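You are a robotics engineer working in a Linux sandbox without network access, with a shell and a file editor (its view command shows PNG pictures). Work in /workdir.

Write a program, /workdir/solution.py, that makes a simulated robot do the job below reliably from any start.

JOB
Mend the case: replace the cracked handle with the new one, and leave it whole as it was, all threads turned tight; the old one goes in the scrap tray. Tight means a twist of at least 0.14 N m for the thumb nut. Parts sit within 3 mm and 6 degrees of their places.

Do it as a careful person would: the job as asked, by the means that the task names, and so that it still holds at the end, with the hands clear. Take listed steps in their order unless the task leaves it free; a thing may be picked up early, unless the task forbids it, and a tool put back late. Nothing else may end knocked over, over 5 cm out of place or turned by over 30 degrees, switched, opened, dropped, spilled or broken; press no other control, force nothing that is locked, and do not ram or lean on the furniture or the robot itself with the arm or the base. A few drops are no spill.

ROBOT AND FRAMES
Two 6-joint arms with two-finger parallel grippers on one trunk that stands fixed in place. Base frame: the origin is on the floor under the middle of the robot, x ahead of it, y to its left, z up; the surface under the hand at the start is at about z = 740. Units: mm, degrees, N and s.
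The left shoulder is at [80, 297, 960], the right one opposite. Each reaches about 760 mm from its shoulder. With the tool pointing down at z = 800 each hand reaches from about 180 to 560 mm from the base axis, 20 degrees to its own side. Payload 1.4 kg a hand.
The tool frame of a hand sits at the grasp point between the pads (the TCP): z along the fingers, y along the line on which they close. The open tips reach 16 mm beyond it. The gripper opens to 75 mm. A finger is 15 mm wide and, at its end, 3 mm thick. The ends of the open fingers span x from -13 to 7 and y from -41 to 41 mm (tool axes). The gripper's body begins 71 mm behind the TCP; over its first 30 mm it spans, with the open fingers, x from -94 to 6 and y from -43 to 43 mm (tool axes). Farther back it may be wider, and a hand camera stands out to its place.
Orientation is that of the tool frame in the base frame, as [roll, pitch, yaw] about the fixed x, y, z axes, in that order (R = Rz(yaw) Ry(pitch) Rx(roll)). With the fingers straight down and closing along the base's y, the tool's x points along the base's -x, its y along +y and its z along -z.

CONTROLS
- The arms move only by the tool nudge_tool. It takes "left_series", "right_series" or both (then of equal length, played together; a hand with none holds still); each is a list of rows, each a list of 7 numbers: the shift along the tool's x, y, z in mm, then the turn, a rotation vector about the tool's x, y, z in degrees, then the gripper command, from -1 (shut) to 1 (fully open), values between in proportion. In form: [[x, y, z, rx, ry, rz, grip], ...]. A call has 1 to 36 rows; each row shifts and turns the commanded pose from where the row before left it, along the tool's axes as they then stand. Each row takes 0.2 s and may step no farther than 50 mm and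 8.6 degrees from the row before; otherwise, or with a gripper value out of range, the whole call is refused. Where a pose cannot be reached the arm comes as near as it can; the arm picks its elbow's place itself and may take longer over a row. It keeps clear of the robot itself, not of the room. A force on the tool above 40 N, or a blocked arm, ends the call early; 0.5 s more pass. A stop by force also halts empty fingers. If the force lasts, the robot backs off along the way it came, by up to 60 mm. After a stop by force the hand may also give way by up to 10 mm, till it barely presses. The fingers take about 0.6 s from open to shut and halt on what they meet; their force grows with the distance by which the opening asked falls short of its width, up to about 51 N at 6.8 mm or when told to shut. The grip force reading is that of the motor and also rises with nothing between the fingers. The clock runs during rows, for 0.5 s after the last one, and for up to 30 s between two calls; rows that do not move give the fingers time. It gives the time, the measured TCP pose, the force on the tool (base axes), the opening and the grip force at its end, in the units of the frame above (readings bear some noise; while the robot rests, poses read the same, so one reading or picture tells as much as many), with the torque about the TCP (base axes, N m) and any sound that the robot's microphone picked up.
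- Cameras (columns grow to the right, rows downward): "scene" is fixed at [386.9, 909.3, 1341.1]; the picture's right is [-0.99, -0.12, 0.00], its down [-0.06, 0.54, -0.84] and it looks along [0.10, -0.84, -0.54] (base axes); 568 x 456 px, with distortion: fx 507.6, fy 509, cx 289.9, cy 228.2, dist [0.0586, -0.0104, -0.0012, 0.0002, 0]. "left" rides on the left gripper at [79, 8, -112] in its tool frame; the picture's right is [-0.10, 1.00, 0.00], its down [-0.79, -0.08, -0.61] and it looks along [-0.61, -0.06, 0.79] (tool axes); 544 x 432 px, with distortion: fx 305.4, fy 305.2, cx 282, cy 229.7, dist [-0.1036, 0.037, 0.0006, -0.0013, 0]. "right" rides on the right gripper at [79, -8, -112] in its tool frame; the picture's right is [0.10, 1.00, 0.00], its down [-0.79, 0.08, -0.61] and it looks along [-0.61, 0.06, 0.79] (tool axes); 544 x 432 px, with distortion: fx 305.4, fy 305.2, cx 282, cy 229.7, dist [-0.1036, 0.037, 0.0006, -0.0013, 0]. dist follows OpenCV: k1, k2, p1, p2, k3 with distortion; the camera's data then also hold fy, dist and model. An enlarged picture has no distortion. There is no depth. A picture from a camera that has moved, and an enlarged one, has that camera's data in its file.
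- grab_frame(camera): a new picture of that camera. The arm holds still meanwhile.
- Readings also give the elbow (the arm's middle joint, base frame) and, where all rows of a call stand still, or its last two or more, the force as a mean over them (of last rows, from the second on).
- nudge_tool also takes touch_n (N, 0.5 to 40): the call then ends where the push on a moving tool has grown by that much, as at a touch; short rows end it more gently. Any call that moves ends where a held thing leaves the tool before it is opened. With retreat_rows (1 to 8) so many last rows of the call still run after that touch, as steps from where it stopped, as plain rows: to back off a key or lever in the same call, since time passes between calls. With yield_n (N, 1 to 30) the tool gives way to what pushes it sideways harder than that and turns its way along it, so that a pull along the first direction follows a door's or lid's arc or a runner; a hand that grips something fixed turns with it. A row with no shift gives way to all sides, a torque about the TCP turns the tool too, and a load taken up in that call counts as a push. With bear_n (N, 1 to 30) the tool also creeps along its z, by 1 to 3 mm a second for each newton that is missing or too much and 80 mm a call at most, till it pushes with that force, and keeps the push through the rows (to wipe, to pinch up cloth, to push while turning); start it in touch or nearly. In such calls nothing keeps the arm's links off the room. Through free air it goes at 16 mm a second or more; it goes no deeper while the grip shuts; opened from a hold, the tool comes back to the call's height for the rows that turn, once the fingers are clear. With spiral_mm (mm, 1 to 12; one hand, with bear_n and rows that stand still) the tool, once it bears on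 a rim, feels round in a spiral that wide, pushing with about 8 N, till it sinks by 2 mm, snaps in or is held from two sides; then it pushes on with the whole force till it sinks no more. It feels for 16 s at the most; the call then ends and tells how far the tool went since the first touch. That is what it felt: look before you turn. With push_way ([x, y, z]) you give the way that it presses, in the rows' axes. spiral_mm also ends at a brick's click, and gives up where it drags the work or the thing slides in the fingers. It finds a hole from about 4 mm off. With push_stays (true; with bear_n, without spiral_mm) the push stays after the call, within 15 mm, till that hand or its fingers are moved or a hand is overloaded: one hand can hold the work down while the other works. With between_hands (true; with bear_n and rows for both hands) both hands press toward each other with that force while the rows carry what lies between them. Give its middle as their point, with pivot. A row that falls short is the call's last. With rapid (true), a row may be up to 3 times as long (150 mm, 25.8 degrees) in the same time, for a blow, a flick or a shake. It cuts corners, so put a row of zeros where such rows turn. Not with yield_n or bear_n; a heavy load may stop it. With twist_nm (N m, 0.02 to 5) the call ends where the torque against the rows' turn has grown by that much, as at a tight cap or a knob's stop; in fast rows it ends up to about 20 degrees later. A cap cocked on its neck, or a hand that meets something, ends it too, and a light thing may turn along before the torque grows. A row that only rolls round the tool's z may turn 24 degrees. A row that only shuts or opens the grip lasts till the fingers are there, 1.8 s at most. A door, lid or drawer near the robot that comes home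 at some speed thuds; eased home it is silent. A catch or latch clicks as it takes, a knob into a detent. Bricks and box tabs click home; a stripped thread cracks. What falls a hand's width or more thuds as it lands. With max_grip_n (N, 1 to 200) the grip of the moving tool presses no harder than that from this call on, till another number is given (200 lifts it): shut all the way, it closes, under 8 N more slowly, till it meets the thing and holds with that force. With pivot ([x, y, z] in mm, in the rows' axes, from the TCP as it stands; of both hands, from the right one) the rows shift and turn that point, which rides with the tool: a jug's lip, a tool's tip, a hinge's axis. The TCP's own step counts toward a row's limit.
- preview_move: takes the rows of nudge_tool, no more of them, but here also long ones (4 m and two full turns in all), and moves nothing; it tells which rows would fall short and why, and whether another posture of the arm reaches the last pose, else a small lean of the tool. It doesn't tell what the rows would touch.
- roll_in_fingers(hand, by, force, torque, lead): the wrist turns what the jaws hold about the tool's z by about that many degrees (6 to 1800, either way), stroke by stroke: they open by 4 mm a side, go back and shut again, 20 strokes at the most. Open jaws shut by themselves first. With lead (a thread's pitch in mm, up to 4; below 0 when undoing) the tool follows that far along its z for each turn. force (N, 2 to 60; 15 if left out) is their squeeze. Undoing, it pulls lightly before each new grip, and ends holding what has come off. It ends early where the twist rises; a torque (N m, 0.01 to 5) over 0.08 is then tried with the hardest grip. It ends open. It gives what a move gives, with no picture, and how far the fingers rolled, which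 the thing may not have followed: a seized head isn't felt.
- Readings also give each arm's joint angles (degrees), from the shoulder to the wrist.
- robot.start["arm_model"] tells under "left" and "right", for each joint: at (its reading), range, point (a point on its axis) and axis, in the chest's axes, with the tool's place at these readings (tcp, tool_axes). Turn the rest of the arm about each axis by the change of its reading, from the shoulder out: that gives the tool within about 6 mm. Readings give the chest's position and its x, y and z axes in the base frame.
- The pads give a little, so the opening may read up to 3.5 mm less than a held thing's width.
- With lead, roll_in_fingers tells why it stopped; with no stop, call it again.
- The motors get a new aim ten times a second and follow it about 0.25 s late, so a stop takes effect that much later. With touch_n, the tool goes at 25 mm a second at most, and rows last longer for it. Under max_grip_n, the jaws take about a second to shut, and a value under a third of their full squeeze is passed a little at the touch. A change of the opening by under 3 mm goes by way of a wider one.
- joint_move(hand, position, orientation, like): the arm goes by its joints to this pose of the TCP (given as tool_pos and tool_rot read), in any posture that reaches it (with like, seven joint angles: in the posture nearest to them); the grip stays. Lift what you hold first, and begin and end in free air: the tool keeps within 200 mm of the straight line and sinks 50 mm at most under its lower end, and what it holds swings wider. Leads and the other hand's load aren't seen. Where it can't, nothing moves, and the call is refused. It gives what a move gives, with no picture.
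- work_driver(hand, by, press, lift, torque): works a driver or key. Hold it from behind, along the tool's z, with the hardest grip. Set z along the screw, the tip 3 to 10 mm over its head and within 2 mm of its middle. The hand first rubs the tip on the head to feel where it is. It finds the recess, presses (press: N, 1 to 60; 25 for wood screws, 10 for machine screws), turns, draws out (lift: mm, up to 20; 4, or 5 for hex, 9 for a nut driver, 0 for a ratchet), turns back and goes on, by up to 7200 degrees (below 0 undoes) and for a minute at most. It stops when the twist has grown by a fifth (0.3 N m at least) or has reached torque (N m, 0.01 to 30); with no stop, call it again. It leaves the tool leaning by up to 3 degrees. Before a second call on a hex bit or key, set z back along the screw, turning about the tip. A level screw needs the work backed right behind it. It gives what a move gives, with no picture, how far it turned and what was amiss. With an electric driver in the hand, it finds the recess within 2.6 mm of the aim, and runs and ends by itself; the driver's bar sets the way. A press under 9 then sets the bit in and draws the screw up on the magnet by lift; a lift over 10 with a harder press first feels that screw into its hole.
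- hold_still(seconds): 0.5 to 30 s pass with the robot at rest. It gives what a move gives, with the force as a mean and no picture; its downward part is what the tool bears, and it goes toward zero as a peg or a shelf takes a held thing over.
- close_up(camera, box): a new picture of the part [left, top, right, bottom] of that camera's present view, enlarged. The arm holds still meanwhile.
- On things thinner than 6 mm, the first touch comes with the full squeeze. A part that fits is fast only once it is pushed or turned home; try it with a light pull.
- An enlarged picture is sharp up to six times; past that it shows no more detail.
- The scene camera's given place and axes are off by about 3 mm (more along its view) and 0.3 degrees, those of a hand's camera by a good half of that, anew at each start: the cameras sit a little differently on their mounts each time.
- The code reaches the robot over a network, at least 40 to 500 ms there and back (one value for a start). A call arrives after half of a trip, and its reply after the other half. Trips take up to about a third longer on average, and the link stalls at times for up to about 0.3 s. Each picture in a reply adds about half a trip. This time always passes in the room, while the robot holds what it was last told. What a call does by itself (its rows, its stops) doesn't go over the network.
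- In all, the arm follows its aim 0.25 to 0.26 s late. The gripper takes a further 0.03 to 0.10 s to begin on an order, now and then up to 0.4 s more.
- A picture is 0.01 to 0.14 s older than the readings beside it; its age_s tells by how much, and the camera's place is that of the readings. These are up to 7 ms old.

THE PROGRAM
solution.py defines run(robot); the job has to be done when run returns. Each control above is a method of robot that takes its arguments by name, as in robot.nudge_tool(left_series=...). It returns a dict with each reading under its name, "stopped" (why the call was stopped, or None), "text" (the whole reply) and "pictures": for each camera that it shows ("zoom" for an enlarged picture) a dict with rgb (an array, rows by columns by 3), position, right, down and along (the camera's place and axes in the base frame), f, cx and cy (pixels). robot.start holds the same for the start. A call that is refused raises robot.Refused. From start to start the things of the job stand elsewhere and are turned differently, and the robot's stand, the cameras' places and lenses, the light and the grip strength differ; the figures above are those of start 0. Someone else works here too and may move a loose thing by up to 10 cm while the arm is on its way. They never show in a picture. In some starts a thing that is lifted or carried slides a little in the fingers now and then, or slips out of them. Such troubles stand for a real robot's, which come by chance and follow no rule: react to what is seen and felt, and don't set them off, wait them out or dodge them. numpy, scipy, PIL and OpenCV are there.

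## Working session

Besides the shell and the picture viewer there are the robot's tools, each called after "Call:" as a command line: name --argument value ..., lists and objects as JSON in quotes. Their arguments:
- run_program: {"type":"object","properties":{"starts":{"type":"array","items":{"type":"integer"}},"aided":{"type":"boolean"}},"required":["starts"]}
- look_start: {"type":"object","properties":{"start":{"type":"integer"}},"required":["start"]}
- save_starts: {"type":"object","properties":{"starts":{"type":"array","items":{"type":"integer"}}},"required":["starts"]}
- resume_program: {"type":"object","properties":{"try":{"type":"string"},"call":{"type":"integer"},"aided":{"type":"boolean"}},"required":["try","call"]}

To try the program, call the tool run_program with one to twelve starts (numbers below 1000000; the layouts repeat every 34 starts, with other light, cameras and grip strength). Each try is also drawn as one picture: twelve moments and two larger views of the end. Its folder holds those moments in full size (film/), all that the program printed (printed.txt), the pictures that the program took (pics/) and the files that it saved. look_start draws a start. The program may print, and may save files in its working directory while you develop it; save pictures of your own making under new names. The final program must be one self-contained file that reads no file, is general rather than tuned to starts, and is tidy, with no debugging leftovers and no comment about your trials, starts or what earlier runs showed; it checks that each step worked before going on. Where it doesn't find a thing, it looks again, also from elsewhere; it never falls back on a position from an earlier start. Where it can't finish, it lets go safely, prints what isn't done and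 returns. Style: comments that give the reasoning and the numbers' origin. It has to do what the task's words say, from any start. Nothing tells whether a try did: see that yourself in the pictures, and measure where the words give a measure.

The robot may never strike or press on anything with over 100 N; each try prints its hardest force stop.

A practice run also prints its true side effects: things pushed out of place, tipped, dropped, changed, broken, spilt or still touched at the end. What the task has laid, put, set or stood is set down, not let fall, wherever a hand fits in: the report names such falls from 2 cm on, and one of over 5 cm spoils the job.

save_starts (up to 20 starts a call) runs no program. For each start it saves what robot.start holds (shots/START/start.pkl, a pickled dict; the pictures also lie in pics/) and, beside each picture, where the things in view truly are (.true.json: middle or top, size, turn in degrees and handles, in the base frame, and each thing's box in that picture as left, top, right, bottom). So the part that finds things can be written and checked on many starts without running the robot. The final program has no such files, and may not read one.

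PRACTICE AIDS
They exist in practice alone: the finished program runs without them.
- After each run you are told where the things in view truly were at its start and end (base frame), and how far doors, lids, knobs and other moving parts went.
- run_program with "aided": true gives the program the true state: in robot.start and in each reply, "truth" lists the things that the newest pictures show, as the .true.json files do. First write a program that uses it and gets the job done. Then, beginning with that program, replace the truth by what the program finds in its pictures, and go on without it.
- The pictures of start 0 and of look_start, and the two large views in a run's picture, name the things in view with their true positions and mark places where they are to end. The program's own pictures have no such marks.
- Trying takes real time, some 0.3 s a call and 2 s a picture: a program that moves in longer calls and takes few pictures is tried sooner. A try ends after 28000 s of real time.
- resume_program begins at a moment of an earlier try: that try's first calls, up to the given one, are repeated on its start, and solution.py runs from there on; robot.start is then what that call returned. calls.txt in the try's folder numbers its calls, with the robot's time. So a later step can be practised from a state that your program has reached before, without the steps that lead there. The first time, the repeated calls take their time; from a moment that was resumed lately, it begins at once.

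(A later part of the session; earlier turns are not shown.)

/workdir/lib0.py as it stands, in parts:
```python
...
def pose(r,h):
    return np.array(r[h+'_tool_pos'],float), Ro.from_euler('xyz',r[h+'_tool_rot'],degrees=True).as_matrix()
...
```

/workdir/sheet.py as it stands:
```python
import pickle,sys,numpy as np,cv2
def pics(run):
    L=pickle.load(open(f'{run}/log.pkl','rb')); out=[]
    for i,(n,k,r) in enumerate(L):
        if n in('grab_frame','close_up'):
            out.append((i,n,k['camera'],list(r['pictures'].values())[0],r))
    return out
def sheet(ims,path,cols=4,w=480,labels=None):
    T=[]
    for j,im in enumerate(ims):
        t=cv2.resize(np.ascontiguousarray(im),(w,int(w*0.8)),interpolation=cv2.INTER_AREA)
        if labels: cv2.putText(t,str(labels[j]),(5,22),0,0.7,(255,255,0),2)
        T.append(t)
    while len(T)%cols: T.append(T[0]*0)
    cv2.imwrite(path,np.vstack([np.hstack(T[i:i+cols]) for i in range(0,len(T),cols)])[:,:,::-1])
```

View /workdir/v/a.png

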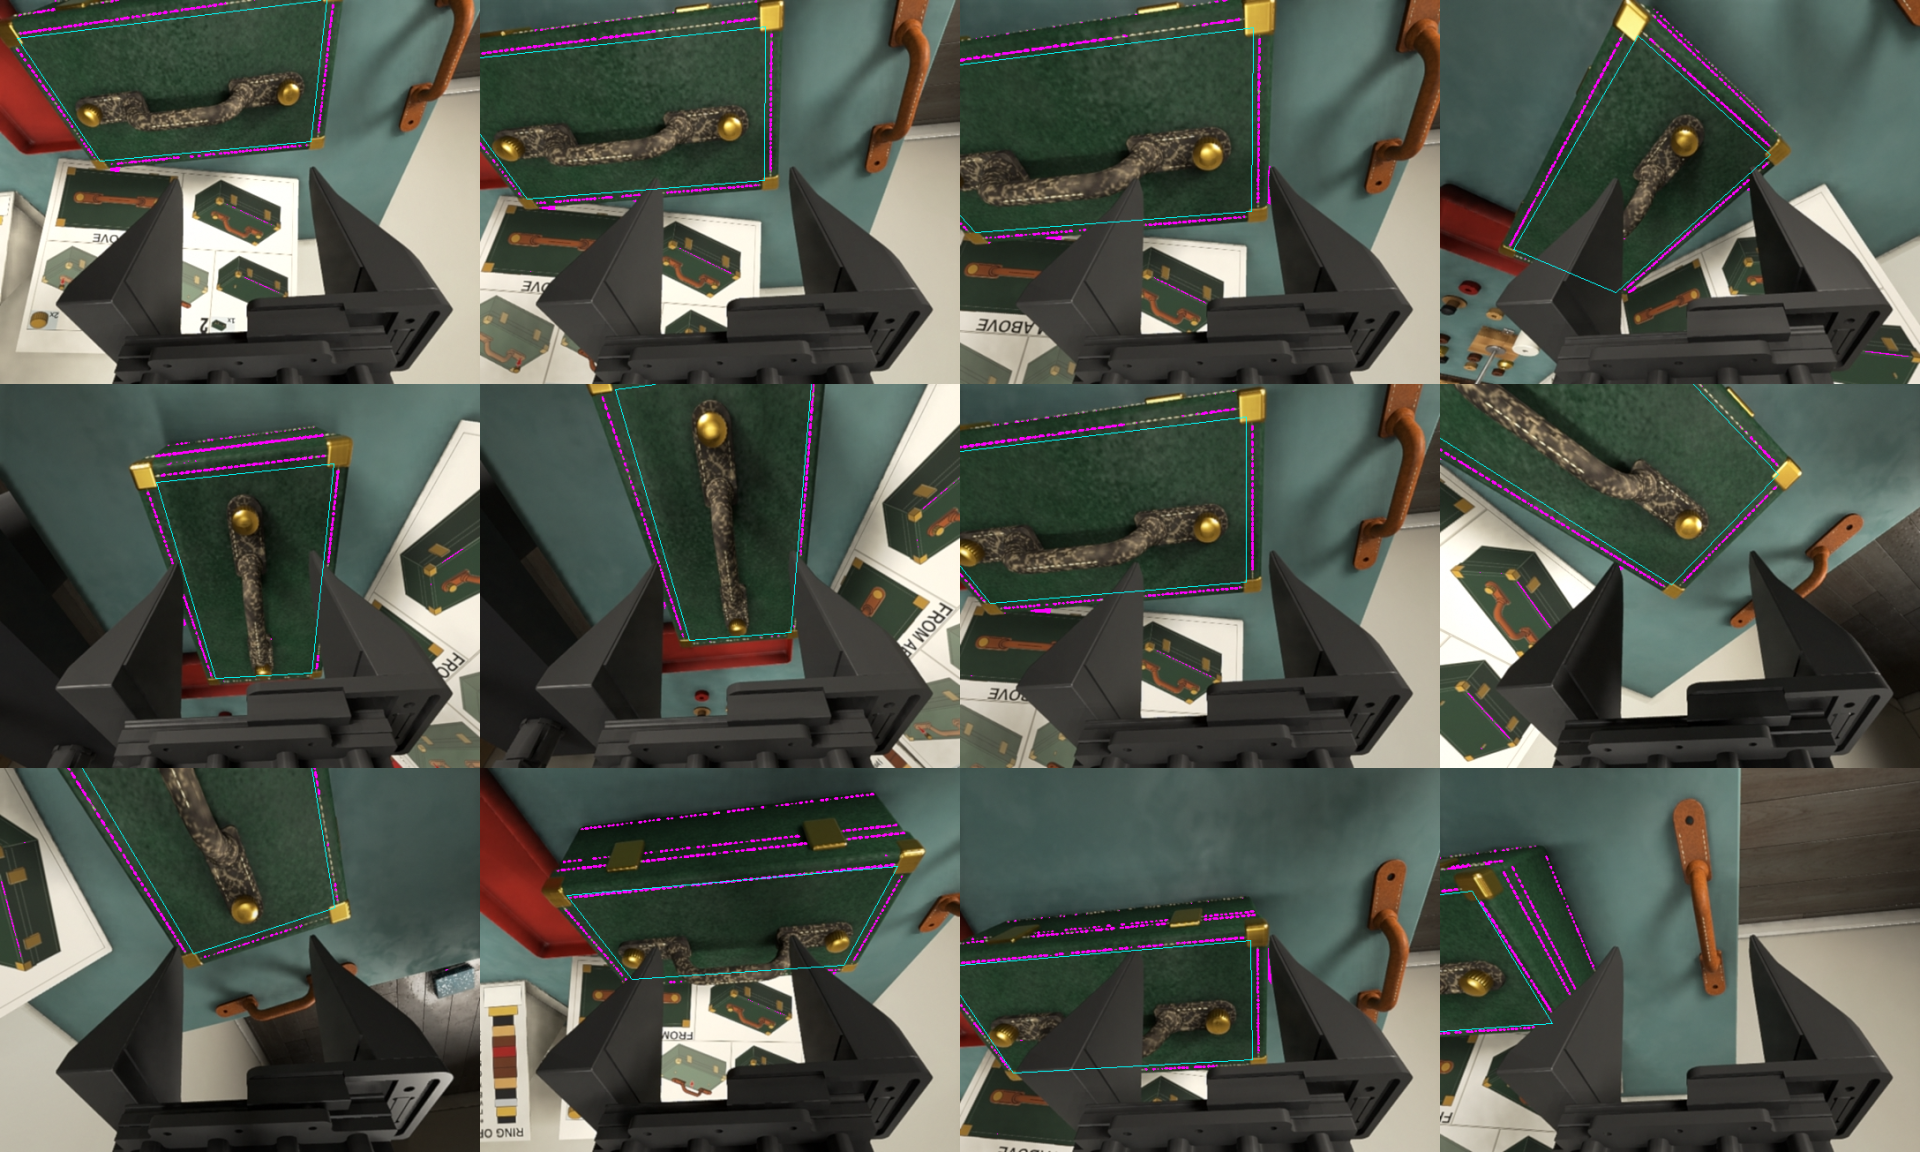

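```bash
cd /workdir; cat > a2.py <<'E'
from sheet import *
from scipy.optimize import least_squares
from scipy.spatial.transform import Rotation as Ro
from scipy.ndimage import map_coordinates
import kin
P=[p for p in pics('runs/004_start2') if p[1]=='close_up' and not(p[0] in (53,56,108,111))]
st=pickle.load(open('shots/2/start.pkl','rb'))
C=np.array([415,0,840.])
def lines(g):
    a,b,A,B,z1,z2,z3=g; L=[]
    for s in (1,-1):
        L.append(([s*a,-125,0],[s*a,125,0],[0,0,1])); L.append(([-58,s*b,0],[58,s*b,0],[0,0,1]))
        for z in (z1,z2,z3):
            L.append(([s*A,-130,z],[s*A,130,z],[s,0,0])); L.append(([-65,s*B,z],[65,s*B,z],[0,s,0]))
    X=[];T=[];N=[];I=[]
    for k,(p,q,n) in enumerate(L):
        p=np.array(p,float);q=np.array(q,float); m=[25,12][int(abs(q[0]-p[0])>1)]
        for t in (np.arange(m)+.5)/m: X.append(p+(q-p)*t);T.append((q-p)/np.linalg.norm(q-p));N.append(n);I.append(k)
    return np.array(X)+C,np.array(T),np.array(N,float),np.array(I)
def cam(p,x):
    R=np.array([p['right'],p['down'],p['along']]).T; U,_,V=np.linalg.svd(R);R=U@V
    return p['position']+x[:3],Ro.from_rotvec(x[3:],degrees=True).as_matrix()@R
def proj(p,x,X):
    t,R=cam(p,x); c=(X-t)@R; return c[...,:2]/c[...,2:]*p['f']+[p['cx'],p['cy']],c[...,2]
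def meas(p,x,g,rng,top):
    X,T,N,I=lines(g); t,R=cam(p,x); v=t-X; v/=np.linalg.norm(v,axis=1)[:,None]
    u,d=proj(p,x,X); ok=((v*N).sum(1)>0.25)&(d>30)&(u[:,0]>5)&(u[:,0]<539)&(u[:,1]>5)&(u[:,1]<430)
    if top: ok&=N[:,2]>0
    idx=np.where(ok)[0]
    us,_=proj(p,x,X[idx,None]+T[idx,None]*np.linspace(-5,5,21)[None,:,None])
    tt=us[:,-1]-us[:,0]; n=np.c_[-tt[:,1],tt[:,0]]/np.linalg.norm(tt,axis=1)[:,None]
    o=np.arange(-rng-3,rng+3.01,0.5)
    q=us[:,:,None]+n[:,None,None]*o[None,None,:,None]
    pr=np.stack([map_coordinates(p['rgb'][...,c].astype(float),[q[...,1],q[...,0]],order=1,mode='nearest').mean(1) for c in range(3)],-1)
    mid=pr[:,6:-6];l=pr[:,:-12];r=pr[:,12:]
    gr=lambda z:(z[...,1]>1.1*z[...,0])&(z[...,1]>1.05*z[...,2])
    s=(mid[...,0]-np.maximum(l[...,0],r[...,0]))*(gr(l)&gr(r))
    k=s[:,1:-1].argmax(1)+1; a=np.arange(len(k)); m=mid[...,0]
    w=np.array([np.clip(pr[i,k[i]+3:k[i]+10,0]-max(l[i,k[i],0],r[i,k[i],0]),0,None) for i in a])+1e-6
    off=o[6:-6][k]+(w@(np.arange(-3,4)*.5))/w.sum(1)
    good=s[a,k]>15
    return idx[good],(u[idx]+n*off[:,None])[good],n[good]
g=np.array([72,137,80,145,-22,-34,-94.]); xs=np.zeros((len(P),6))
for it,(rng,top) in enumerate([(14,1),(8,1),(4,1),(7,0),(4,0),(3,0),(2,0)]):
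    M=[meas(p[3],x,g,rng,top) for p,x in zip(P,xs)]
    def res(v,prior=True):
        X=lines(v[:7])[0]; out=[]
        for j,(p,(idx,u,n)) in enumerate(zip(P,M)):
            x=v[7+6*j:13+6*j]; out.append(((proj(p[3],x,X[idx])[0]-u)*n).sum(1))
            if prior: out.append(x/np.array([10,10,10,4,4,4])*.2)
        if prior: out.append([(v[1]-138)*10]); out.append((v[:7]-g)*.01)
        return np.concatenate(out)
    v=least_squares(res,np.r_[g,xs.ravel()],loss='cauchy',f_scale=rng/6,max_nfev=15).x
    g=v[:7];xs=v[7:].reshape(-1,6); e=res(v,False); print(np.round(g,2),len(e),np.median(abs(e)))
out=[]
for p,x,m in zip(P,xs,M):
    r=p[4];h=p[2]; t,R=cam(p[3],x); dR=Ro.from_rotvec(x[3:],degrees=True).as_matrix()
    tcp=t+dR@(np.array(r[h+'_tool_pos'])-p[3]['position'])
    print(p[0],h,len(m[0]),np.round(x,2),'tcp err',np.round(tcp-r[h+'_tool_pos'],1),r[h+'_joint angles'])
    out.append((p[0],t,R))
pickle.dump(out,open('cam4.pkl','wb'))
E
time python3 a2.py
```

```text
[ 71.81 137.06  80.   145.   -22.   -34.   -94.  ] 953 0.3153885869636799
[ 71.48 137.    80.   145.   -22.   -34.   -94.  ] 1066 0.05956663706950923
[ 71.95 138.01  80.   145.   -22.   -34.   -94.  ] 1074 0.03321290348931823
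[ 71.9  138.    81.12 147.02 -24.34 -24.31 -89.06] 1290 0.03283799590486579
[ 71.93 138.    81.25 147.29 -24.1  -24.09 -88.67] 1280 0.028816691920083536
[ 71.93 138.    81.25 147.3  -24.09 -24.08 -88.66] 1285 0.02927760703290503
[ 71.93 138.    81.25 147.28 -24.08 -24.08 -88.64] 1285 0.0295240142698261
5 left 65 [-1.74  3.28 -1.38 -0.32 -0.59 -0.77] tcp err [-0.9  1.4 -0.3] [33.8, 35.9, 0.0, 51.8, 83.9, 95.4, 33.3]
9 left 60 [-2.53  4.25 -2.46 -0.5  -0.84 -0.8 ] tcp err [-1.   2.2 -1.2] [27.1, 40.9, 0.0, 55.1, 83.4, 90.5, 27.6]
13 left 47 [-3.22  5.06 -3.75 -0.56 -1.05 -0.84] tcp err [-1.3  2.8 -2.2] [26.6, 42.2, 0.0, 64.7, 73.4, 89.7, 26.2]
17 left 61 [-1.43  3.62 -4.59 -0.53 -1.28 -0.55] tcp err [ 0.5  2.1 -2.9] [30.8, 43.0, 0.0, 58.2, 79.4, 89.9, -14.3]
21 left 44 [ 0.95  0.8  -3.18 -0.36 -0.6  -0.59] tcp err [ 1.3  0.2 -2.8] [34.6, 36.8, 0.0, 67.4, 75.9, 90.0, -55.4]
25 left 36 [ 0.88 -0.   -3.3  -0.35 -0.76 -0.62] tcp err [ 1.5 -0.6 -2.9] [40.2, 48.0, 0.0, 43.4, 88.0, 89.9, -50.1]
29 left 54 [-3.07  4.83 -3.2  -0.56 -0.94 -0.88] tcp err [-1.4  2.5 -1.8] [26.8, 41.3, 0.0, 60.8, 78.5, 90.2, 26.7]
33 left 38 [-5.79  3.9  -1.58 -0.54 -0.88 -0.85] tcp err [-3.3  1.9 -1.1] [23.8, 34.4, 0.0, 70.9, 74.5, 90.0, 68.4]
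37 left 35 [-6.95  2.46 -0.25 -0.5  -0.88 -0.85] tcp err [-4.2  1.1 -0.5] [23.3, 28.6, 0.0, 80.1, 71.3, 90.0, 98.5]
41 left 108 [-3.32  3.22 -3.87  0.05 -0.39 -0.81] tcp err [-2.9  1.7 -3.1] [49.3, 24.0, 0.0, 86.1, 56.8, 104.7, 48.2]
45 left 72 [-4.28  4.5  -4.17 -0.71 -1.1  -0.65] tcp err [-2.   2.3 -2.9] [30.3, 31.4, 0.0, 84.0, 72.2, 85.5, 30.0]
49 left 55 [-2.77  9.35 -2.89 -1.12 -1.01 -0.96] tcp err [-1.   5.9 -1.4] [3.4, 23.6, 0.0, 95.0, 62.5, 89.9, 3.4]
60 right 66 [ 2.31 -7.04  3.04 -3.51  0.36  4.16] tcp err [ 1.  -6.   1.8] [34.0, 36.0, 0.0, 51.2, 84.1, 95.2, 33.6]
64 right 54 [ 3.51 -5.8   4.41 -2.67  0.76  4.6 ] tcp err [ 1.4 -4.7  3. ] [26.8, 40.8, 0.0, 56.0, 83.1, 90.5, 26.9]
68 right 45 [ 4.32 -6.33  4.63 -2.67  1.07  4.62] tcp err [ 1.5 -5.3  2.8] [26.7, 41.4, 0.0, 65.7, 73.0, 90.2, 26.7]
72 right 60 [ 7.6  -4.39  4.81 -2.65 -0.31  4.43] tcp err [ 3.5 -5.9  2.3] [30.7, 43.2, 0.0, 57.9, 79.2, 89.7, -14.1]
76 right 33 [13.95  1.6   6.64 -2.8   0.55  4.53] tcp err [ 6.9 -5.   3.1] [34.5, 37.2, 0.0, 66.5, 77.0, 89.8, -55.6]
80 right 36 [-13.83   2.17   7.99  -3.21  -6.5    4.29] tcp err [-7.  -4.2  3.4] [40.6, 47.0, 0.0, 44.4, 86.1, 89.7, -49.8]
84 right 46 [ 5.62 -5.79  5.75 -2.49  1.48  4.73] tcp err [ 2.2 -4.7  3.6] [26.7, 42.0, 0.0, 59.6, 80.6, 90.7, 26.7]
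88 right 33 [-3.66 -2.8  -0.74 -2.72  0.86  4.65] tcp err [-1.2 -3.   0.7] [23.7, 34.6, 0.0, 70.9, 74.3, 90.1, 68.6]
92 right 34 [-7.41  0.68 -3.45 -2.59  0.58  4.74] tcp err [-2.3 -1.8 -0.4] [23.1, 28.6, 0.0, 79.8, 71.5, 89.8, 98.1]
96 right 110 [ 2.25 -9.06 -1.26 -4.52 -0.28  3.89] tcp err [ 2.1 -7.6 -1.3] [49.8, 24.1, 0.0, 86.2, 56.9, 105.3, 48.6]
100 right 56 [ 3.35 -6.55  2.61 -1.93  0.15  4.76] tcp err [ 2.3 -5.7  2.1] [30.1, 31.8, 0.0, 83.8, 72.3, 85.3, 29.6]
104 right 37 [ 3.5  -7.88  4.83 -1.41  1.51  4.8 ] tcp err [-0.4 -4.3  2.6] [3.3, 23.2, 0.0, 95.5, 62.1, 89.6, 3.2]
real	0m26.557s
user	0m32.709s
sys	0m0.245s
```

```bash
cd /workdir; cat > a3.py <<'E'
# geometry: refit side stitch lines with top rectangle only poses; ortho views
from sheet import *
from scipy.ndimage import map_coordinates
P={p[0]:p for p in pics('runs/004_start2')}
cams=pickle.load(open('cam4.pkl','rb'))
C=np.array([415,0,840.])
def samp(i,t,R,X):
    p=P[i][3]; c=(X+C-t)@R; u=c[...,:2]/c[...,2:]*p['f']+[p['cx'],p['cy']]
    return cv2.remap(p['rgb'],u[...,0].astype('f4'),u[...,1].astype('f4'),cv2.INTER_CUBIC)
ims=[]
for i,t,R in cams:
    if i in (41,96,45):
        for A in (78,80):
            y,z=np.meshgrid(np.arange(-160,160,.333),np.arange(10,-110,-.333))
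            im=samp(i,t,R,np.stack([y*0-A,y,z],-1)); 
            pr=im[:,400:560,0].mean(1); print(i,A,[round(z[k,0],1) for k in range(3,len(pr)-3) if pr[k]==pr[k-3:k+4].max() and pr[k]>min(pr[max(0,k-9):k+9])+15])
    if i in (49,21,76):
        sg=1 if i<55 else -1
        for B in (144,146):
            x,z=np.meshgrid(np.arange(-60,20,.333),np.arange(10,-110,-.333))
            im=samp(i,t,R,np.stack([x,x*0+B*sg,z],-1)); 
            pr=im[:,:,0].mean(1); print(i,B,[round(z[k,0],1) for k in range(3,len(pr)-3) if pr[k]==pr[k-3:k+4].max() and pr[k]>min(pr[max(0,k-9):k+9])+15])
    if i in (5,9,60,64):
        y,x=np.meshgrid(np.arange(-160,160,.333),np.arange(-40,40,.333))
        im=samp(i,t,R,np.stack([x,y,x*0+16],-1))
        for s in (1,-1): cv2.circle(im,(int((160+s*100)*3),120),30,(255,0,255),1)
        ims.append(im)
cv2.imwrite('v/a.png',np.vstack(ims)[:,:,::-1])
E
python3 a3.py
```

```text
21 144 [np.float64(-47.9)]
21 146 [np.float64(-34.3)]
41 78 [np.float64(8.0), np.float64(-29.3), np.float64(-41.3), np.float64(-95.6)]
41 80 [np.float64(-26.0), np.float64(-38.0), np.float64(-91.2)]
45 78 [np.float64(-34.3), np.float64(-43.9)]
45 80 [np.float64(-28.0), np.float64(-37.6)]
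49 144 [np.float64(6.3), np.float64(-0.3), np.float64(-28.3), np.float64(-40.6), np.float64(-94.6)]
49 146 [np.float64(8.7), np.float64(1.7), np.float64(-25.6), np.float64(-38.0), np.float64(-90.9)]
76 144 [np.float64(-50.3), np.float64(-50.6)]
76 146 [np.float64(-35.0)]
96 78 [np.float64(8.3), np.float64(-29.6), np.float64(-41.3), np.float64(-95.9), np.float64(-102.6)]
96 80 [np.float64(-26.3), np.float64(-38.0), np.float64(-91.6), np.float64(-97.9)]
```

View /workdir/v/a.png

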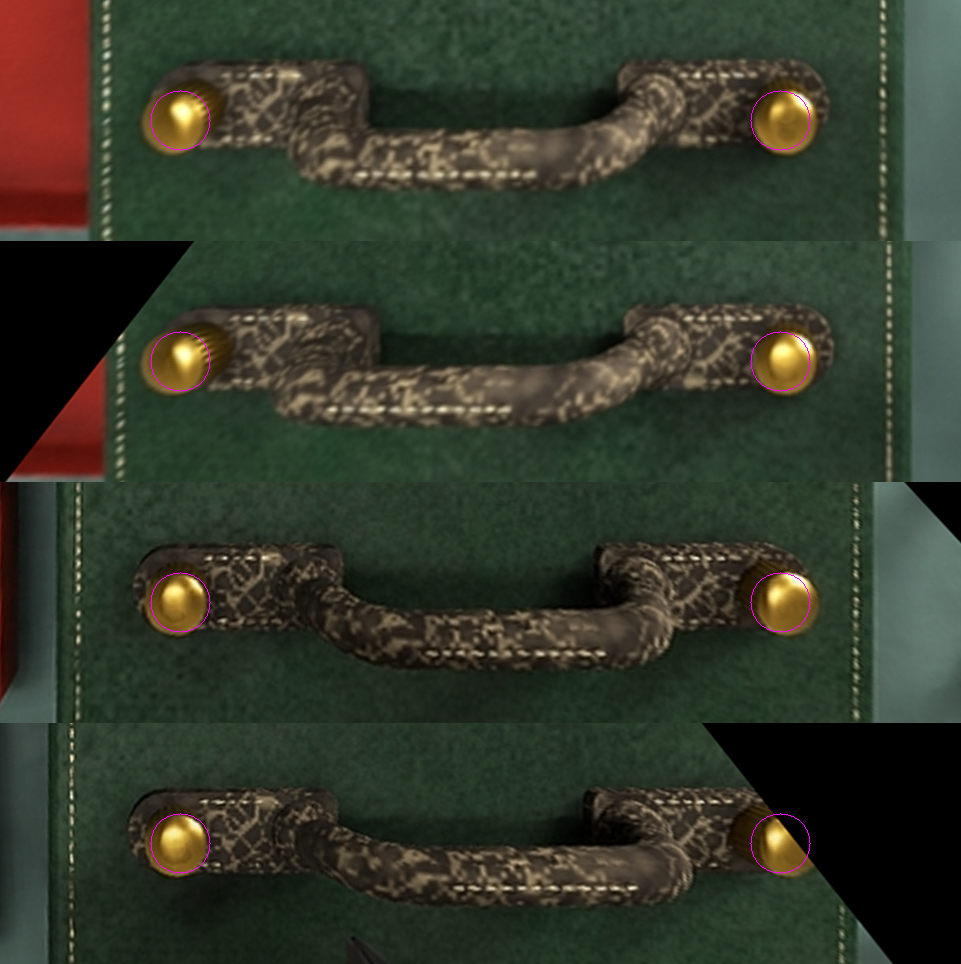

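```bash
cd /workdir; mkdir -p src; cat > src/a_base.py <<'E'
import cv2
import numpy as np
from scipy.spatial.transform import Rotation

HANDS = ("left", "right")
SIDE = {"left": 1, "right": -1}          # sign of y on each hand's own side
TABLE_Z = 740.0
LID_Z = 838.8
STITCH_X, STITCH_Y = 70.8, 135.8
WALL_X, WALL_Y = 78.8, 143.8
WALL_SEAMS = (-25.6, -37.4, -89.8)
STUD_Y = 100.0
DOWN = np.diag([-1.0, 1.0, -1.0])        # fingers down, camera on the robot's side


def rot(rotvec_deg):
    return cv2.Rodrigues(np.radians(np.asarray(rotvec_deg, float)))[0]


def rotvec(R):
    return Rotation.from_matrix(R).as_rotvec(degrees=True)


def frame(p=(0, 0, 0), R=None):
    T = np.eye(4)
    T[:3, 3] = p
    if R is not None:
        T[:3, :3] = R
    return T


def inv(T):
    return frame(-T[:3, :3].T @ T[:3, 3], T[:3, :3].T)


def apply(T, points):
    return np.asarray(points, float) @ T[:3, :3].T + T[:3, 3]


def displaced(T, d):
    """T shifted by d[:3] and turned by d[3:] about its own origin (outer axes)."""
    return frame(T[:3, 3] + d[:3], rot(d[3:]) @ T[:3, :3])


def difference(A, B):
    """The d for which displaced(B, d) is A."""
    return np.r_[A[:3, 3] - B[:3, 3], rotvec(A[:3, :3] @ B[:3, :3].T)]


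def yawed(deg):
    return rot([0, 0, deg])


def unit(v):
    return v / np.linalg.norm(v, axis=-1, keepdims=True)


class Arm:
    """Kinematics of one arm from robot.start, with a model of its errors."""
    JOINTS = [0, 1, 3, 4, 5, 6]           # the third of the seven readings is a dummy
    ERROR_SD = np.r_[0.7, 0.7, 0.9, 2.0, 2.5, 3.5, 0.4, 0.4, 0.8, 2, 2, 2, 0.3, 0.3, 1.5, 1.5, 1.5, 0.4, 0.4]

    def __init__(self, start, hand):
        model, chest = start["arm_model"][hand], np.array(start["chest position"])
        self.at = np.array(model["at"])[self.JOINTS]
        self.axes = unit(np.array(model["axis"])[self.JOINTS])
        self.points = np.array(model["point"])[self.JOINTS] + chest
        self.limits = np.array(model["range"])[self.JOINTS]
        self.tool = frame(np.array(model["tcp"]) + chest,
                          Rotation.from_matrix(np.array(model["tool_axes"]).T).as_matrix())

    def forward(self, q):
        """Tool pose, and each joint's axis and point, at the joint angles q."""
        T, axes, points = np.eye(4), np.empty((6, 3)), np.empty((6, 3))
        for i, (axis, point) in enumerate(zip(self.axes, self.points)):
            axes[i], points[i] = T[:3, :3] @ axis, apply(T, point)
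            R = rot(axis * (q[i] - self.at[i]))
            T = T @ frame(point - R @ point, R)
        return T @ self.tool, axes, points

    def inverse(self, T, q):
        """Joint angles for T near q, and how far (deg) they stay inside the limits."""
        weight = np.r_[1, 1, 1, 3.5, 3.5, 3.5]       # 1 degree moves the wrist by 3.5 mm
        q = np.array(q, float)
        for _ in range(30):
            now, axes, points = self.forward(q)
            miss = difference(T, now) * weight
            if np.linalg.norm(miss) < 0.05:
                return q, min((q - self.limits[:, 0]).min(), (self.limits[:, 1] - q).min())
            J = np.vstack([np.radians(np.cross(axes, now[:3, 3] - points)).T, axes.T]) * weight[:, None]
            step = np.linalg.solve(J.T @ J + 0.005 * np.eye(6), J.T @ miss)
            q += step * min(1.0, 20 / np.abs(step).max())
            q[2] = max(q[2], 16.0)                   # the elbow is straight at 14 degrees
        return q, -np.linalg.norm(miss)

    def true_pose(self, read, q, e):
        """Where the tool truly is when it reads `read`, given the error parameters e."""
        ideal, _, points = self.forward(q)
        lever = np.linalg.norm((points[4] - points[1:4])[:, :2], axis=1) / 300
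        offsets = e[:6] + np.r_[0, e[6:9] * lever, 0, 0]
        T = read @ inv(ideal) @ self.forward(q + offsets)[0]
        stand = frame(points[0] + e[9:12], rot([e[12], e[13], 0])) @ frame(-points[0])
        return stand @ T @ frame(e[14:17], rot([e[17], e[18], 0]))
E
cat > src/b_view.py <<'E'


class View:
    """An undistorted picture with the pose of its camera (x right, y down, z along)."""

    def __init__(self, picture):
        self.rgb = np.asarray(picture["rgb"], np.float32)
        self.f, self.centre = picture["f"], np.array([picture["cx"], picture["cy"]])
        axes = np.array([picture["right"], picture["down"], picture["along"]]).T
        self.read = frame(picture["position"], Rotation.from_matrix(axes).as_matrix())
        self.pose = self.read

    def project(self, points, pose=None):
        local = apply(inv(self.pose if pose is None else pose), points)
        return local[..., :2] / np.maximum(local[..., 2:], 1.0) * self.f + self.centre

    def inside(self, pixels, border=4):
        size = np.array(self.rgb.shape[1::-1])
        return ((pixels > border) & (pixels < size - 1 - border)).all(-1)

    def sample(self, pixels, image=None):
        image = self.rgb if image is None else image
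        flat = pixels.reshape(len(pixels), -1, 2).astype(np.float32)
        values = cv2.remap(image, flat, None, cv2.INTER_LINEAR, borderMode=cv2.BORDER_REPLICATE)
        return values.reshape(pixels.shape[:-1] + image.shape[2:])

    def on_level(self, pixels, z):
        """The points at height z that the pixels show."""
        flat = (np.asarray(pixels, float) - self.centre) / self.f
        rays = np.concatenate([flat, np.ones_like(flat[..., :1])], -1) @ self.pose[:3, :3].T
        return self.pose[:3, 3] + rays * (z - self.pose[2, 3]) / np.minimum(rays[..., 2:], -1e-3)


def seam_model():
    """Points along the case's stitched seams: place, direction, face normal, seam number."""
    seams = []
    for s in (1, -1):
        seams.append(([s * STITCH_X, -124, 0], [s * STITCH_X, 124, 0], [0, 0, 1]))
        seams.append(([-59, s * STITCH_Y, 0], [59, s * STITCH_Y, 0], [0, 0, 1]))
    for s in (1, -1):
        for z in WALL_SEAMS:
            seams.append(([s * WALL_X, -130, z], [s * WALL_X, 130, z], [s, 0, 0]))
            seams.append(([-65, s * WALL_Y, z], [65, s * WALL_Y, z], [0, s, 0]))
    rows = []
    for number, (a, b, normal) in enumerate(np.array(seams, float)):
        count = round(np.linalg.norm(b - a) / 10)
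        rows += [np.r_[a + (b - a) * (i + 0.5) / count, unit(b - a), normal, number] for i in range(count)]
    rows = np.array(rows)
    return rows[:, :3], rows[:, 3:6], rows[:, 6:9], rows[:, 9].astype(int)


SEAM_POINTS, SEAM_ALONG, SEAM_NORMALS, SEAM_NUMBER = seam_model()


def greenish(rgb):
    return (rgb[..., 1] > 1.08 * rgb[..., 0]) & (rgb[..., 1] > 1.0 * rgb[..., 2])


def find_seams(view, camera, reach):
    """Look across each seam, up to `reach` pixels, for the pale thread on green leather."""
    facing = (unit(camera[:3, 3] - SEAM_POINTS) * SEAM_NORMALS).sum(1) > 0.3
    pixels = view.project(SEAM_POINTS, camera)
    which = np.flatnonzero(facing & view.inside(pixels) & (reach < 5 or SEAM_NUMBER < 4))
    if len(which) == 0:
        return which, np.zeros((0, 2)), np.zeros((0, 2))
    # A mean over 10 mm of seam bridges the gaps between the stitches.
    run = view.project(SEAM_POINTS[which, None] + SEAM_ALONG[which, None] * np.linspace(-5, 5, 21)[:, None], camera)
    across = unit(run[:, -1] - run[:, 0])[:, ::-1] * [-1, 1]
    steps = np.arange(-reach - 3, reach + 3.01, 0.5)
    profile = view.sample(run[:, :, None] + across[:, None, None] * steps[:, None]).mean(1)
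    before, middle, after = profile[:, :-12], profile[:, 6:-6], profile[:, 12:]
    ground = np.maximum(before[..., 0], after[..., 0])
    ridge = (middle[..., 0] - ground) / (ground + 20) * (greenish(before) & greenish(after))
    rows, peak = np.arange(len(which)), ridge.argmax(1)
    near = profile[rows[:, None], peak[:, None] + np.arange(3, 10), 0] - ground[rows, peak, None]
    near = np.clip(near, 1e-6, None)
    offset = steps[peak + 6] + near @ np.linspace(-1.5, 1.5, 7) / near.sum(1)
    good = ridge[rows, peak] > 0.25
    return which[good], (pixels[which] + across * offset[:, None])[good], across[good]


def fit_seams(view, prior, covariance, reaches):
    """Camera pose in the case's frame: (change from prior, its covariance, matched points)."""
    information, d = np.linalg.inv(covariance), np.zeros(6)
    for reach in reaches:
        which, pixels, across = find_seams(view, displaced(prior, d), reach)

        def misses(change):
            return ((view.project(SEAM_POINTS[which], displaced(prior, change)) - pixels) * across).sum(1)

        J = np.stack([(misses(d + 0.01 * step) - misses(d)) / 0.01 for step in np.eye(6)], 1)
        for scale in np.geomspace(reach / 2, 0.25, 6):
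            miss = misses(d)
            weight = 1 / (1 + (miss / scale) ** 2) ** 2 / max(scale, 0.4) ** 2
            H = J.T @ (J * weight[:, None]) + information
            d = d - np.linalg.solve(H, J.T @ (weight * miss) + information @ d)
    return d, np.linalg.inv(H), which[np.abs(misses(d)) < 0.4]


class Tracker:
    """Kalman filter for the case's place (x, y, yaw) and both arms' error parameters."""
    PLAY_SD = np.r_[0.7, 0.7, 0.7, 0.25, 0.25, 0.25]

    def __init__(self, start):
        self.arms = {hand: Arm(start, hand) for hand in HANDS}
        n = len(Arm.ERROR_SD)
        self.part = {"left": slice(3, 3 + n), "right": slice(3 + n, 3 + 2 * n)}
        self.x = np.zeros(3 + 2 * n)
        self.P = np.diag(np.r_[15, 15, 5, Arm.ERROR_SD, Arm.ERROR_SD] ** 2)
        self.play = {hand: np.zeros(6) for hand in HANDS}

    def case(self, x=None):
        x = self.x if x is None else x
        return frame([x[0], x[1], LID_Z], yawed(x[2]))

    def loosen(self, mm, degrees):
        self.P[:3, :3] += np.diag([mm ** 2, mm ** 2, degrees ** 2])

    def tool(self, hand, read, q):
        return displaced(self.arms[hand].true_pose(read, q, self.x[self.part[hand]]), self.play[hand])

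    def linearised(self, hand, read, q, view):
        """The camera's expected pose in the case's frame, its Jacobian and covariances."""
        mount = inv(read) @ view.read

        def camera(x, play):
            return inv(self.case(x)) @ displaced(self.arms[hand].true_pose(read, q, x[self.part[hand]]), play) @ mount

        still = np.zeros(6)
        prior = camera(self.x, still)
        J = np.zeros((6, len(self.x)))
        for i in np.r_[0:3, self.part[hand]]:
            J[:, i] = difference(camera(self.x + 0.01 * np.eye(len(self.x))[i], still), prior) / 0.01
        G = np.stack([difference(camera(self.x, 0.01 * step), prior) / 0.01 for step in np.eye(6)], 1)
        return prior, J, J @ self.P @ J.T + G * self.PLAY_SD ** 2 @ G.T

    def absorb(self, hand, read, q, view, prior, J, S, d, after):
        gain = self.P @ J.T @ np.linalg.inv(S)
        self.x = self.x + gain @ d
        self.P = self.P - gain @ (S - after) @ gain.T
        tool = self.case() @ displaced(prior, d) @ inv(view.read) @ read
        self.play[hand] = difference(tool, self.arms[hand].true_pose(read, q, self.x[self.part[hand]]))
E
cat > a4.py <<'E'
exec(open('src/a_base.py').read()+open('src/b_view.py').read())
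from sheet import *
import time
np.set_printoptions(suppress=True,precision=2,linewidth=200)
st=pickle.load(open('shots/2/start.pkl','rb'))
T=Tracker(st); T.x[:3]=[415,0,0]
for i,n,h,p,r in pics('runs/004_start2'):
    if n!='close_up': continue
    t0=time.time()
    v=View(p); read=frame(r[h+'_tool_pos'],Rotation.from_euler('xyz',r[h+'_tool_rot'],degrees=True).as_matrix()); q=np.array(r[h+'_joint angles'])[Arm.JOINTS]
    prior,J,S=T.linearised(h,read,q,v)
    d,aft,m=fit_seams(v,prior,S,(24,12,6,3,2) if i in(5,60) else (8,3,2))
    T.absorb(h,read,q,v,prior,J,S,d,aft)
    print(i,h,len(m),np.bincount(np.minimum(SEAM_NUMBER[m],4)),d,'sd',np.sqrt(np.diag(S)),'play',T.play[h],round(time.time()-t0,2))
print(T.x[:3],T.x[3:22],T.x[22:],sep='\n')
E
python3 a4.py
```

```text
5 left 66 [24 12 18 12] [ 0.03  1.93 -6.52 -0.29 -0.59 -0.76] sd [17.44 20.15  7.58  2.59  2.5   6.13] play [-0.01 -0.   -0.06 -0.01 -0.02 -0.  ] 0.03
9 left 61 [22 12 21  6] [-0.8  -0.03  0.11 -0.24 -0.15 -0.03] sd [2.25 2.21 1.45 0.57 0.39 0.36] play [-0.04 -0.26  0.1  -0.07 -0.07 -0.02] 0.02
13 left 47 [19 12 16] [ 0.04  0.37  0.14 -0.14 -0.08 -0.06] sd [1.37 1.39 1.18 0.35 0.35 0.31] play [ 0.09 -0.    0.16 -0.08 -0.05 -0.04] 0.02
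17 left 61 [24 12 25] [ 0.64 -1.25 -0.79  0.07 -0.19  0.23] sd [1.77 1.66 1.26 0.42 0.45 0.29] play [ 0.28 -0.19 -0.42  0.05 -0.04  0.18] 0.02
21 left 46 [12 12 22] [-1.15 -0.89 -0.77  0.29  0.08  0.15] sd [2.18 1.74 1.21 0.46 0.56 0.28] play [-0.23 -0.11 -0.83  0.14  0.04  0.12] 0.02
25 left 36 [13  0 23] [-0.46 -0.22 -0.94  0.13  0.    0.11] sd [2.   1.2  1.06 0.34 0.44 0.27] play [-0.03 -0.   -0.64  0.08 -0.01  0.09] 0.02
29 left 54 [21 12 18  3] [-0.45  0.17  0.33 -0.07 -0.09 -0.18] sd [1.12 1.08 0.98 0.29 0.32 0.27] play [-0.21 -0.17  0.39 -0.05 -0.07 -0.16] 0.02
33 left 38 [19 12  7] [-0.72  0.08  0.43 -0.02  0.11 -0.09] sd [1.31 1.28 1.07 0.34 0.36 0.27] play [-0.47 -0.04  0.24 -0.02  0.06 -0.08] 0.01
37 left 35 [14 12  9] [-0.67  0.36  0.29  0.01  0.1  -0.08] sd [1.41 1.36 1.1  0.37 0.38 0.27] play [-0.39  0.17  0.23  0.02  0.07 -0.07] 0.01
41 left 115 [ 3 12 25 11 64] [ 0.41  1.91 -1.35  0.31  0.06  0.  ] sd [1.72 2.02 1.18 0.38 0.31 0.27] play [ 0.29  0.67 -0.29  0.18 -0.02  0.06] 0.02
45 left 49 [ 7 12 23  7] [ 0.24 -0.65 -0.11  0.05 -0.32  0.  ] sd [1.1  1.07 0.95 0.29 0.29 0.27] play [ 0.63 -0.3   0.14  0.06 -0.27 -0.  ] 0.02
49 left 59 [10 11  1  0 37] [ 1.18  0.43  0.06 -0.53 -0.1  -0.06] sd [1.54 1.11 1.04 0.3  0.3  0.26] play [ 0.37 -0.39  0.11 -0.36 -0.11 -0.06] 0.01
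53 left 77 [ 6 12 13  0 46] [ 0.25  0.88 -0.01 -0.23 -0.33  0.  ] sd [1.4  1.35 1.29 0.31 0.32 0.26] play [ 0.32  0.07  0.09 -0.15 -0.24  0.  ] 0.02
56 left 81 [ 9 12 12  0 48] [ 0.01  0.46 -0.35 -0.13 -0.19  0.21] sd [1.22 1.24 1.14 0.29 0.3  0.26] play [ 0.17  0.26 -0.05 -0.09 -0.16  0.2 ] 0.02
60 right 67 [25 11 19 12] [ 4.51 -6.64 -2.53 -3.47  0.3   3.97] sd [7.99 9.99 7.58 2.59 2.5  3.61] play [-0.1  -0.06 -0.33 -0.05 -0.03 -0.01] 0.02
64 right 54 [21  3 18 12] [ 0.51  1.46  0.77  0.12 -0.01  0.04] sd [1.49 1.83 1.47 0.42 0.39 0.36] play [ 0.11  0.54  0.15  0.11 -0.06  0.03] 0.02
68 right 46 [19  0 15 12] [ 0.28 -0.11  0.39  0.05 -0.02  0.03] sd [1.41 1.34 1.22 0.33 0.36 0.31] play [ 0.11 -0.01  0.22  0.04 -0.03  0.02] 0.01
72 right 61 [24  0 25 12] [-0.04 -0.57 -1.01  0.01 -0.22 -0.15] sd [1.74 1.62 1.27 0.42 0.46 0.29] play [ 0.18 -0.2  -0.47 -0.03 -0.04 -0.12] 0.02
76 right 33 [ 7  0 14 12] [-0.62 -0.59 -0.14 -0.25  0.1  -0.11] sd [2.16 1.67 1.15 0.46 0.54 0.28] play [-0.17 -0.31 -0.37 -0.11  0.04 -0.08] 0.02
80 right 34 [15  0 17  2] [ 0.39  0.11 -0.49 -0.13 -0.36 -0.01] sd [1.85 1.36 1.08 0.37 0.46 0.28] play [ 0.58 -0.15 -0.54 -0.09 -0.2  -0.01] 0.02
84 right 45 [17  0 16 12] [-0.01  0.43  0.18  0.11  0.03  0.12] sd [1.19 1.09 1.   0.29 0.34 0.27] play [-0.08  0.59  0.1   0.09  0.01  0.11] 0.01
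88 right 34 [16  0  6 12] [-0.53  0.25 -0.1  -0.15  0.01  0.11] sd [1.37 1.28 1.13 0.34 0.38 0.27] play [-0.21  0.01  0.08 -0.07  0.02  0.09] 0.02
92 right 34 [14  0  8 12] [-1.03  0.05 -0.32 -0.17 -0.04  0.11] sd [1.43 1.37 1.14 0.37 0.39 0.27] play [-0.38 -0.13  0.08 -0.08  0.02  0.09] 0.02
96 right 117 [ 3 12 25 12 65] [ 1.53 -0.36 -1.12 -0.48  0.05 -0.02] sd [1.29 1.54 1.18 0.33 0.32 0.27] play [ 0.52 -0.39 -0.35 -0.23 -0.04 -0.05] 0.02
100 right 48 [10  5 21 12] [ 1.24  1.23  0.11  0.18 -0.27 -0.03] sd [1.14 1.06 0.96 0.28 0.29 0.27] play [ 1.22  0.96  0.18  0.11 -0.25 -0.01] 0.02
104 right 43 [ 8  0  0 10 25] [-0.47  0.09  0.21  0.38  0.04  0.15] sd [1.42 1.11 1.05 0.3  0.3  0.26] play [-0.17  0.55  0.19  0.24 -0.    0.14] 0.02
108 right 61 [ 1  0 13 12 35] [-0.85  0.13 -0.01  0.26 -0.24  0.16] sd [1.53 1.36 1.32 0.31 0.33 0.26] play [ 0.    0.36  0.14  0.19 -0.13  0.15] 0.02
111 right 65 [ 0  0 13 12 40] [-0.59  0.08 -0.25  0.07 -0.13  0.13] sd [1.36 1.29 1.2  0.3  0.31 0.26] play [-0.09  0.16  0.    0.07 -0.07  0.12] 0.02
[410.16  -8.9   -0.99]
[ 0.8  -0.1   0.57 -1.36 -0.84 -0.9   0.4   0.22  0.31 -1.23 -2.55 -1.65  0.25 -0.81 -0.82  1.9   1.45  0.01 -0.24]
[-0.66 -0.38  0.44  1.57  1.45 -4.23  0.3   0.27  0.65  1.32  2.71 -2.58 -0.26 -0.57  0.64  0.42 -0.12  0.04 -0.29]
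```

```bash
cd /workdir; cat > src/c_hand.py <<'E'


class Hand:
    """One arm, moved in true coordinates as the tracker knows them."""

    def __init__(self, job, name):
        self.job, self.name, self.side = job, name, SIDE[name]
        self.arm = job.tracker.arms[name]
        self.opening = 75.0

    def reading(self, what):
        return self.job.readings[f"{self.name}_{what}"]

    @property
    def read(self):
        return frame(self.reading("tool_pos"),
                     Rotation.from_euler("xyz", self.reading("tool_rot"), degrees=True).as_matrix())

    @property
    def q(self):
        return np.array(self.reading("joint angles"))[Arm.JOINTS]

    @property
    def pose(self):
        return self.job.tracker.tool(self.name, self.read, self.q)

    def to_read(self, target):
        """What the arm has to read for the tool to be truly at target; joints and margin."""
        read, q = displaced(target, difference(self.read, self.pose)), self.q
        for _ in range(3):
            q, margin = self.arm.inverse(read, q)
            read = displaced(read, difference(target, self.job.tracker.tool(self.name, read, q)))
        return read, q, margin

    def rows(self, reads, mm, degrees):
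        rows, now = [], self.read
        for goal in reads:
            d = difference(goal, now)
            count = int(max(np.linalg.norm(d[:3]) / mm, np.linalg.norm(d[3:]) / degrees)) + 1
            for _ in range(count):
                step = d / count
                rows.append([*(step[:3] @ now[:3, :3]), *(step[3:] @ now[:3, :3]), self.opening / 37.5 - 1])
                now = displaced(now, step)
        return [[float(v) for v in row] for row in rows]

    def play(self, rows, **options):
        for first in range(0, len(rows), 36):
            reply = self.job.call("nudge_tool", **{f"{self.name}_series": rows[first:first + 36]}, **options)
            if reply["stopped"]:
                break
        return reply

    def move(self, *targets, mm=25, degrees=8, **options):
        return self.play(self.rows([self.to_read(T)[0] for T in targets], mm, degrees), **options)

    def shift(self, vector, mm=10, **options):
        return self.move(displaced(self.pose, np.r_[vector, 0, 0, 0]), mm=mm, **options)

    def still(self, rows=1, **options):
        return self.play([[0, 0, 0, 0, 0, 0, self.opening / 37.5 - 1]] * rows, **options)

    def grip(self, opening, **options):
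        self.opening = opening
        self.still(2, **options)
        return self.reading("finger_gap")

    def picture(self, box=(0, 0, 544, 432)):
        reply = self.job.call("close_up", camera=self.name, box=[int(v) for v in box])
        return View(reply["pictures"]["zoom"])

    def look(self, reaches=(8, 3, 2)):
        view, tracker = self.picture(), self.job.tracker
        prior, J, S = tracker.linearised(self.name, self.read, self.q, view)
        d, after, matched = fit_seams(view, prior, S, reaches)
        print("   look", len(matched), d.round(2))
        if len(matched) > 20:
            tracker.absorb(self.name, self.read, self.q, view, prior, J, S, d, after)
        view.pose = self.pose @ inv(self.read) @ view.read
        return view

    def settle(self, local, mm=0.5, degrees=0.5, tries=6):
        for _ in range(tries):
            self.look()
            d = difference(self.job.tracker.case() @ local, self.pose)
            print("   settle", d.round(2))
            if np.linalg.norm(d[:3]) < mm and np.linalg.norm(d[3:]) < degrees:
                return True
            self.move(self.job.tracker.case() @ local)
        return False


class Base:
    def __init__(self, robot):
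        self.robot, self.readings = robot, dict(robot.start)
        self.tracker = Tracker(robot.start)
        self.left, self.right = Hand(self, "left"), Hand(self, "right")

    def call(self, control, **arguments):
        reply = getattr(self.robot, control)(**arguments)
        self.readings.update(reply)
        return reply
E
cat > src/z_dev.py <<'E'

# ---------------- development logging ----------------
import pickle
np.set_printoptions(suppress=True, precision=2, linewidth=200)
LOG = []
_STD = ('clock', 'left_', 'right_', 'chest', 'left joints', 'right joints')
class Spy:
    def __init__(s, robot):
        s.robot = robot; s.start = robot.start; s.Refused = robot.Refused; s.last = dict(robot.start); s.h = 'left'
        LOG.append(('start', {}, robot.start))
    def __getattr__(s, name):
        def f(**k):
            try: r = getattr(s.robot, name)(**k)
            except s.robot.Refused as e:
                print(name, 'REFUSED', e); raise
            s.last.update(r); L = dict(s.last)
            if 'pictures' in L: L['pictures'] = {a: {c: d for c, d in b.items() if c != 'rgb' or name in ('close_up', 'grab_frame')} for a, b in L['pictures'].items()}
            LOG.append((name, k, L))
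            extra = [l for l in r['text'].split('\n') if not l.startswith(_STD)]
            if name not in ('grab_frame', 'close_up'):
                h = s.h = k.get('hand') or ('left' if 'left_series' in k else 'right' if 'right_series' in k else s.h)
                print(f'#{len(LOG)-1}', name[:6], h[0], {a: b for a, b in k.items() if 'series' not in a and a != 'hand'} or '', 't', L['clock'], L[h + '_tool_pos'], L[h + '_tool_rot'], 'F', L[h + '_ft_force'], 'M', L[h + '_moment'][2], 'gap', L[h + '_finger_gap'], L[h + '_finger_force'], r['stopped'] or '', extra or '')
            else: print(f'#{len(LOG)-1} pic', k['camera'][0])
            return r
        return f
_run = run
def run(robot):
    try: _run(Spy(robot))
    finally: pickle.dump(LOG, open('log.pkl', 'wb'))
E
cat > exp.py <<'E'

def truth(j,name): return [t for t in j.readings['truth'] if t['name']==name] if isinstance(j.readings['truth'],list) else j.readings['truth']
def run(robot):
    j=Base(robot); L,R=j.left,j.right; T=j.tracker; T.x[:3]=[415,0,0]
    R.move(frame([270,-250,1000],DOWN))
    L.move(frame([400,60,1000],rot([0,-10,0])@DOWN)); L.look((24,12,6,3,2))
    nut=lambda z,yaw=0: frame([0,100,z],yawed(yaw)@DOWN)
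    L.opening=40
    L.move(T.case()@nut(60)); L.look()
    R.move(frame([400,-110,900],rot([35,0,0])@yawed(80)@DOWN)); R.look((24,12,6,3,2))
    L.move(T.case()@nut(35)); L.settle(nut(35))
    L.move(T.case()@nut(25.5),mm=5); L.settle(nut(25.5))
    L.picture((220,120,340,240)); R.picture(); j.call('close_up',camera='scene',box=[200,180,330,300])
    L.grip(0,max_grip_n=20); L.look(); print(inv(T.case())@L.pose); L.picture((220,120,340,240))
    for k in range(6):
        r=j.call('roll_in_fingers',hand='left',by=-720,force=20,lead=-1)
        print([t for t in r.get('truth',[]) if 'nut' in t['name']])
        L.look(); print((inv(T.case())@L.pose)[:3]); L.picture((220,120,340,240))
        print([(t['name'],t['centre'],t['yaw'],t['tilt']) for t in j.readings['truth'] if 'nut' in t['name'] or 'case' in t['name']])
        if L.reading('finger_force')>5: break
    j.call('close_up',camera='scene',box=[200,180,330,300])
E
cat > mk.sh <<'E'
cat src/a_base.py src/b_view.py src/c_hand.py exp.py src/z_dev.py > solution.py
E
sh mk.sh
```

```text
(no output)
```

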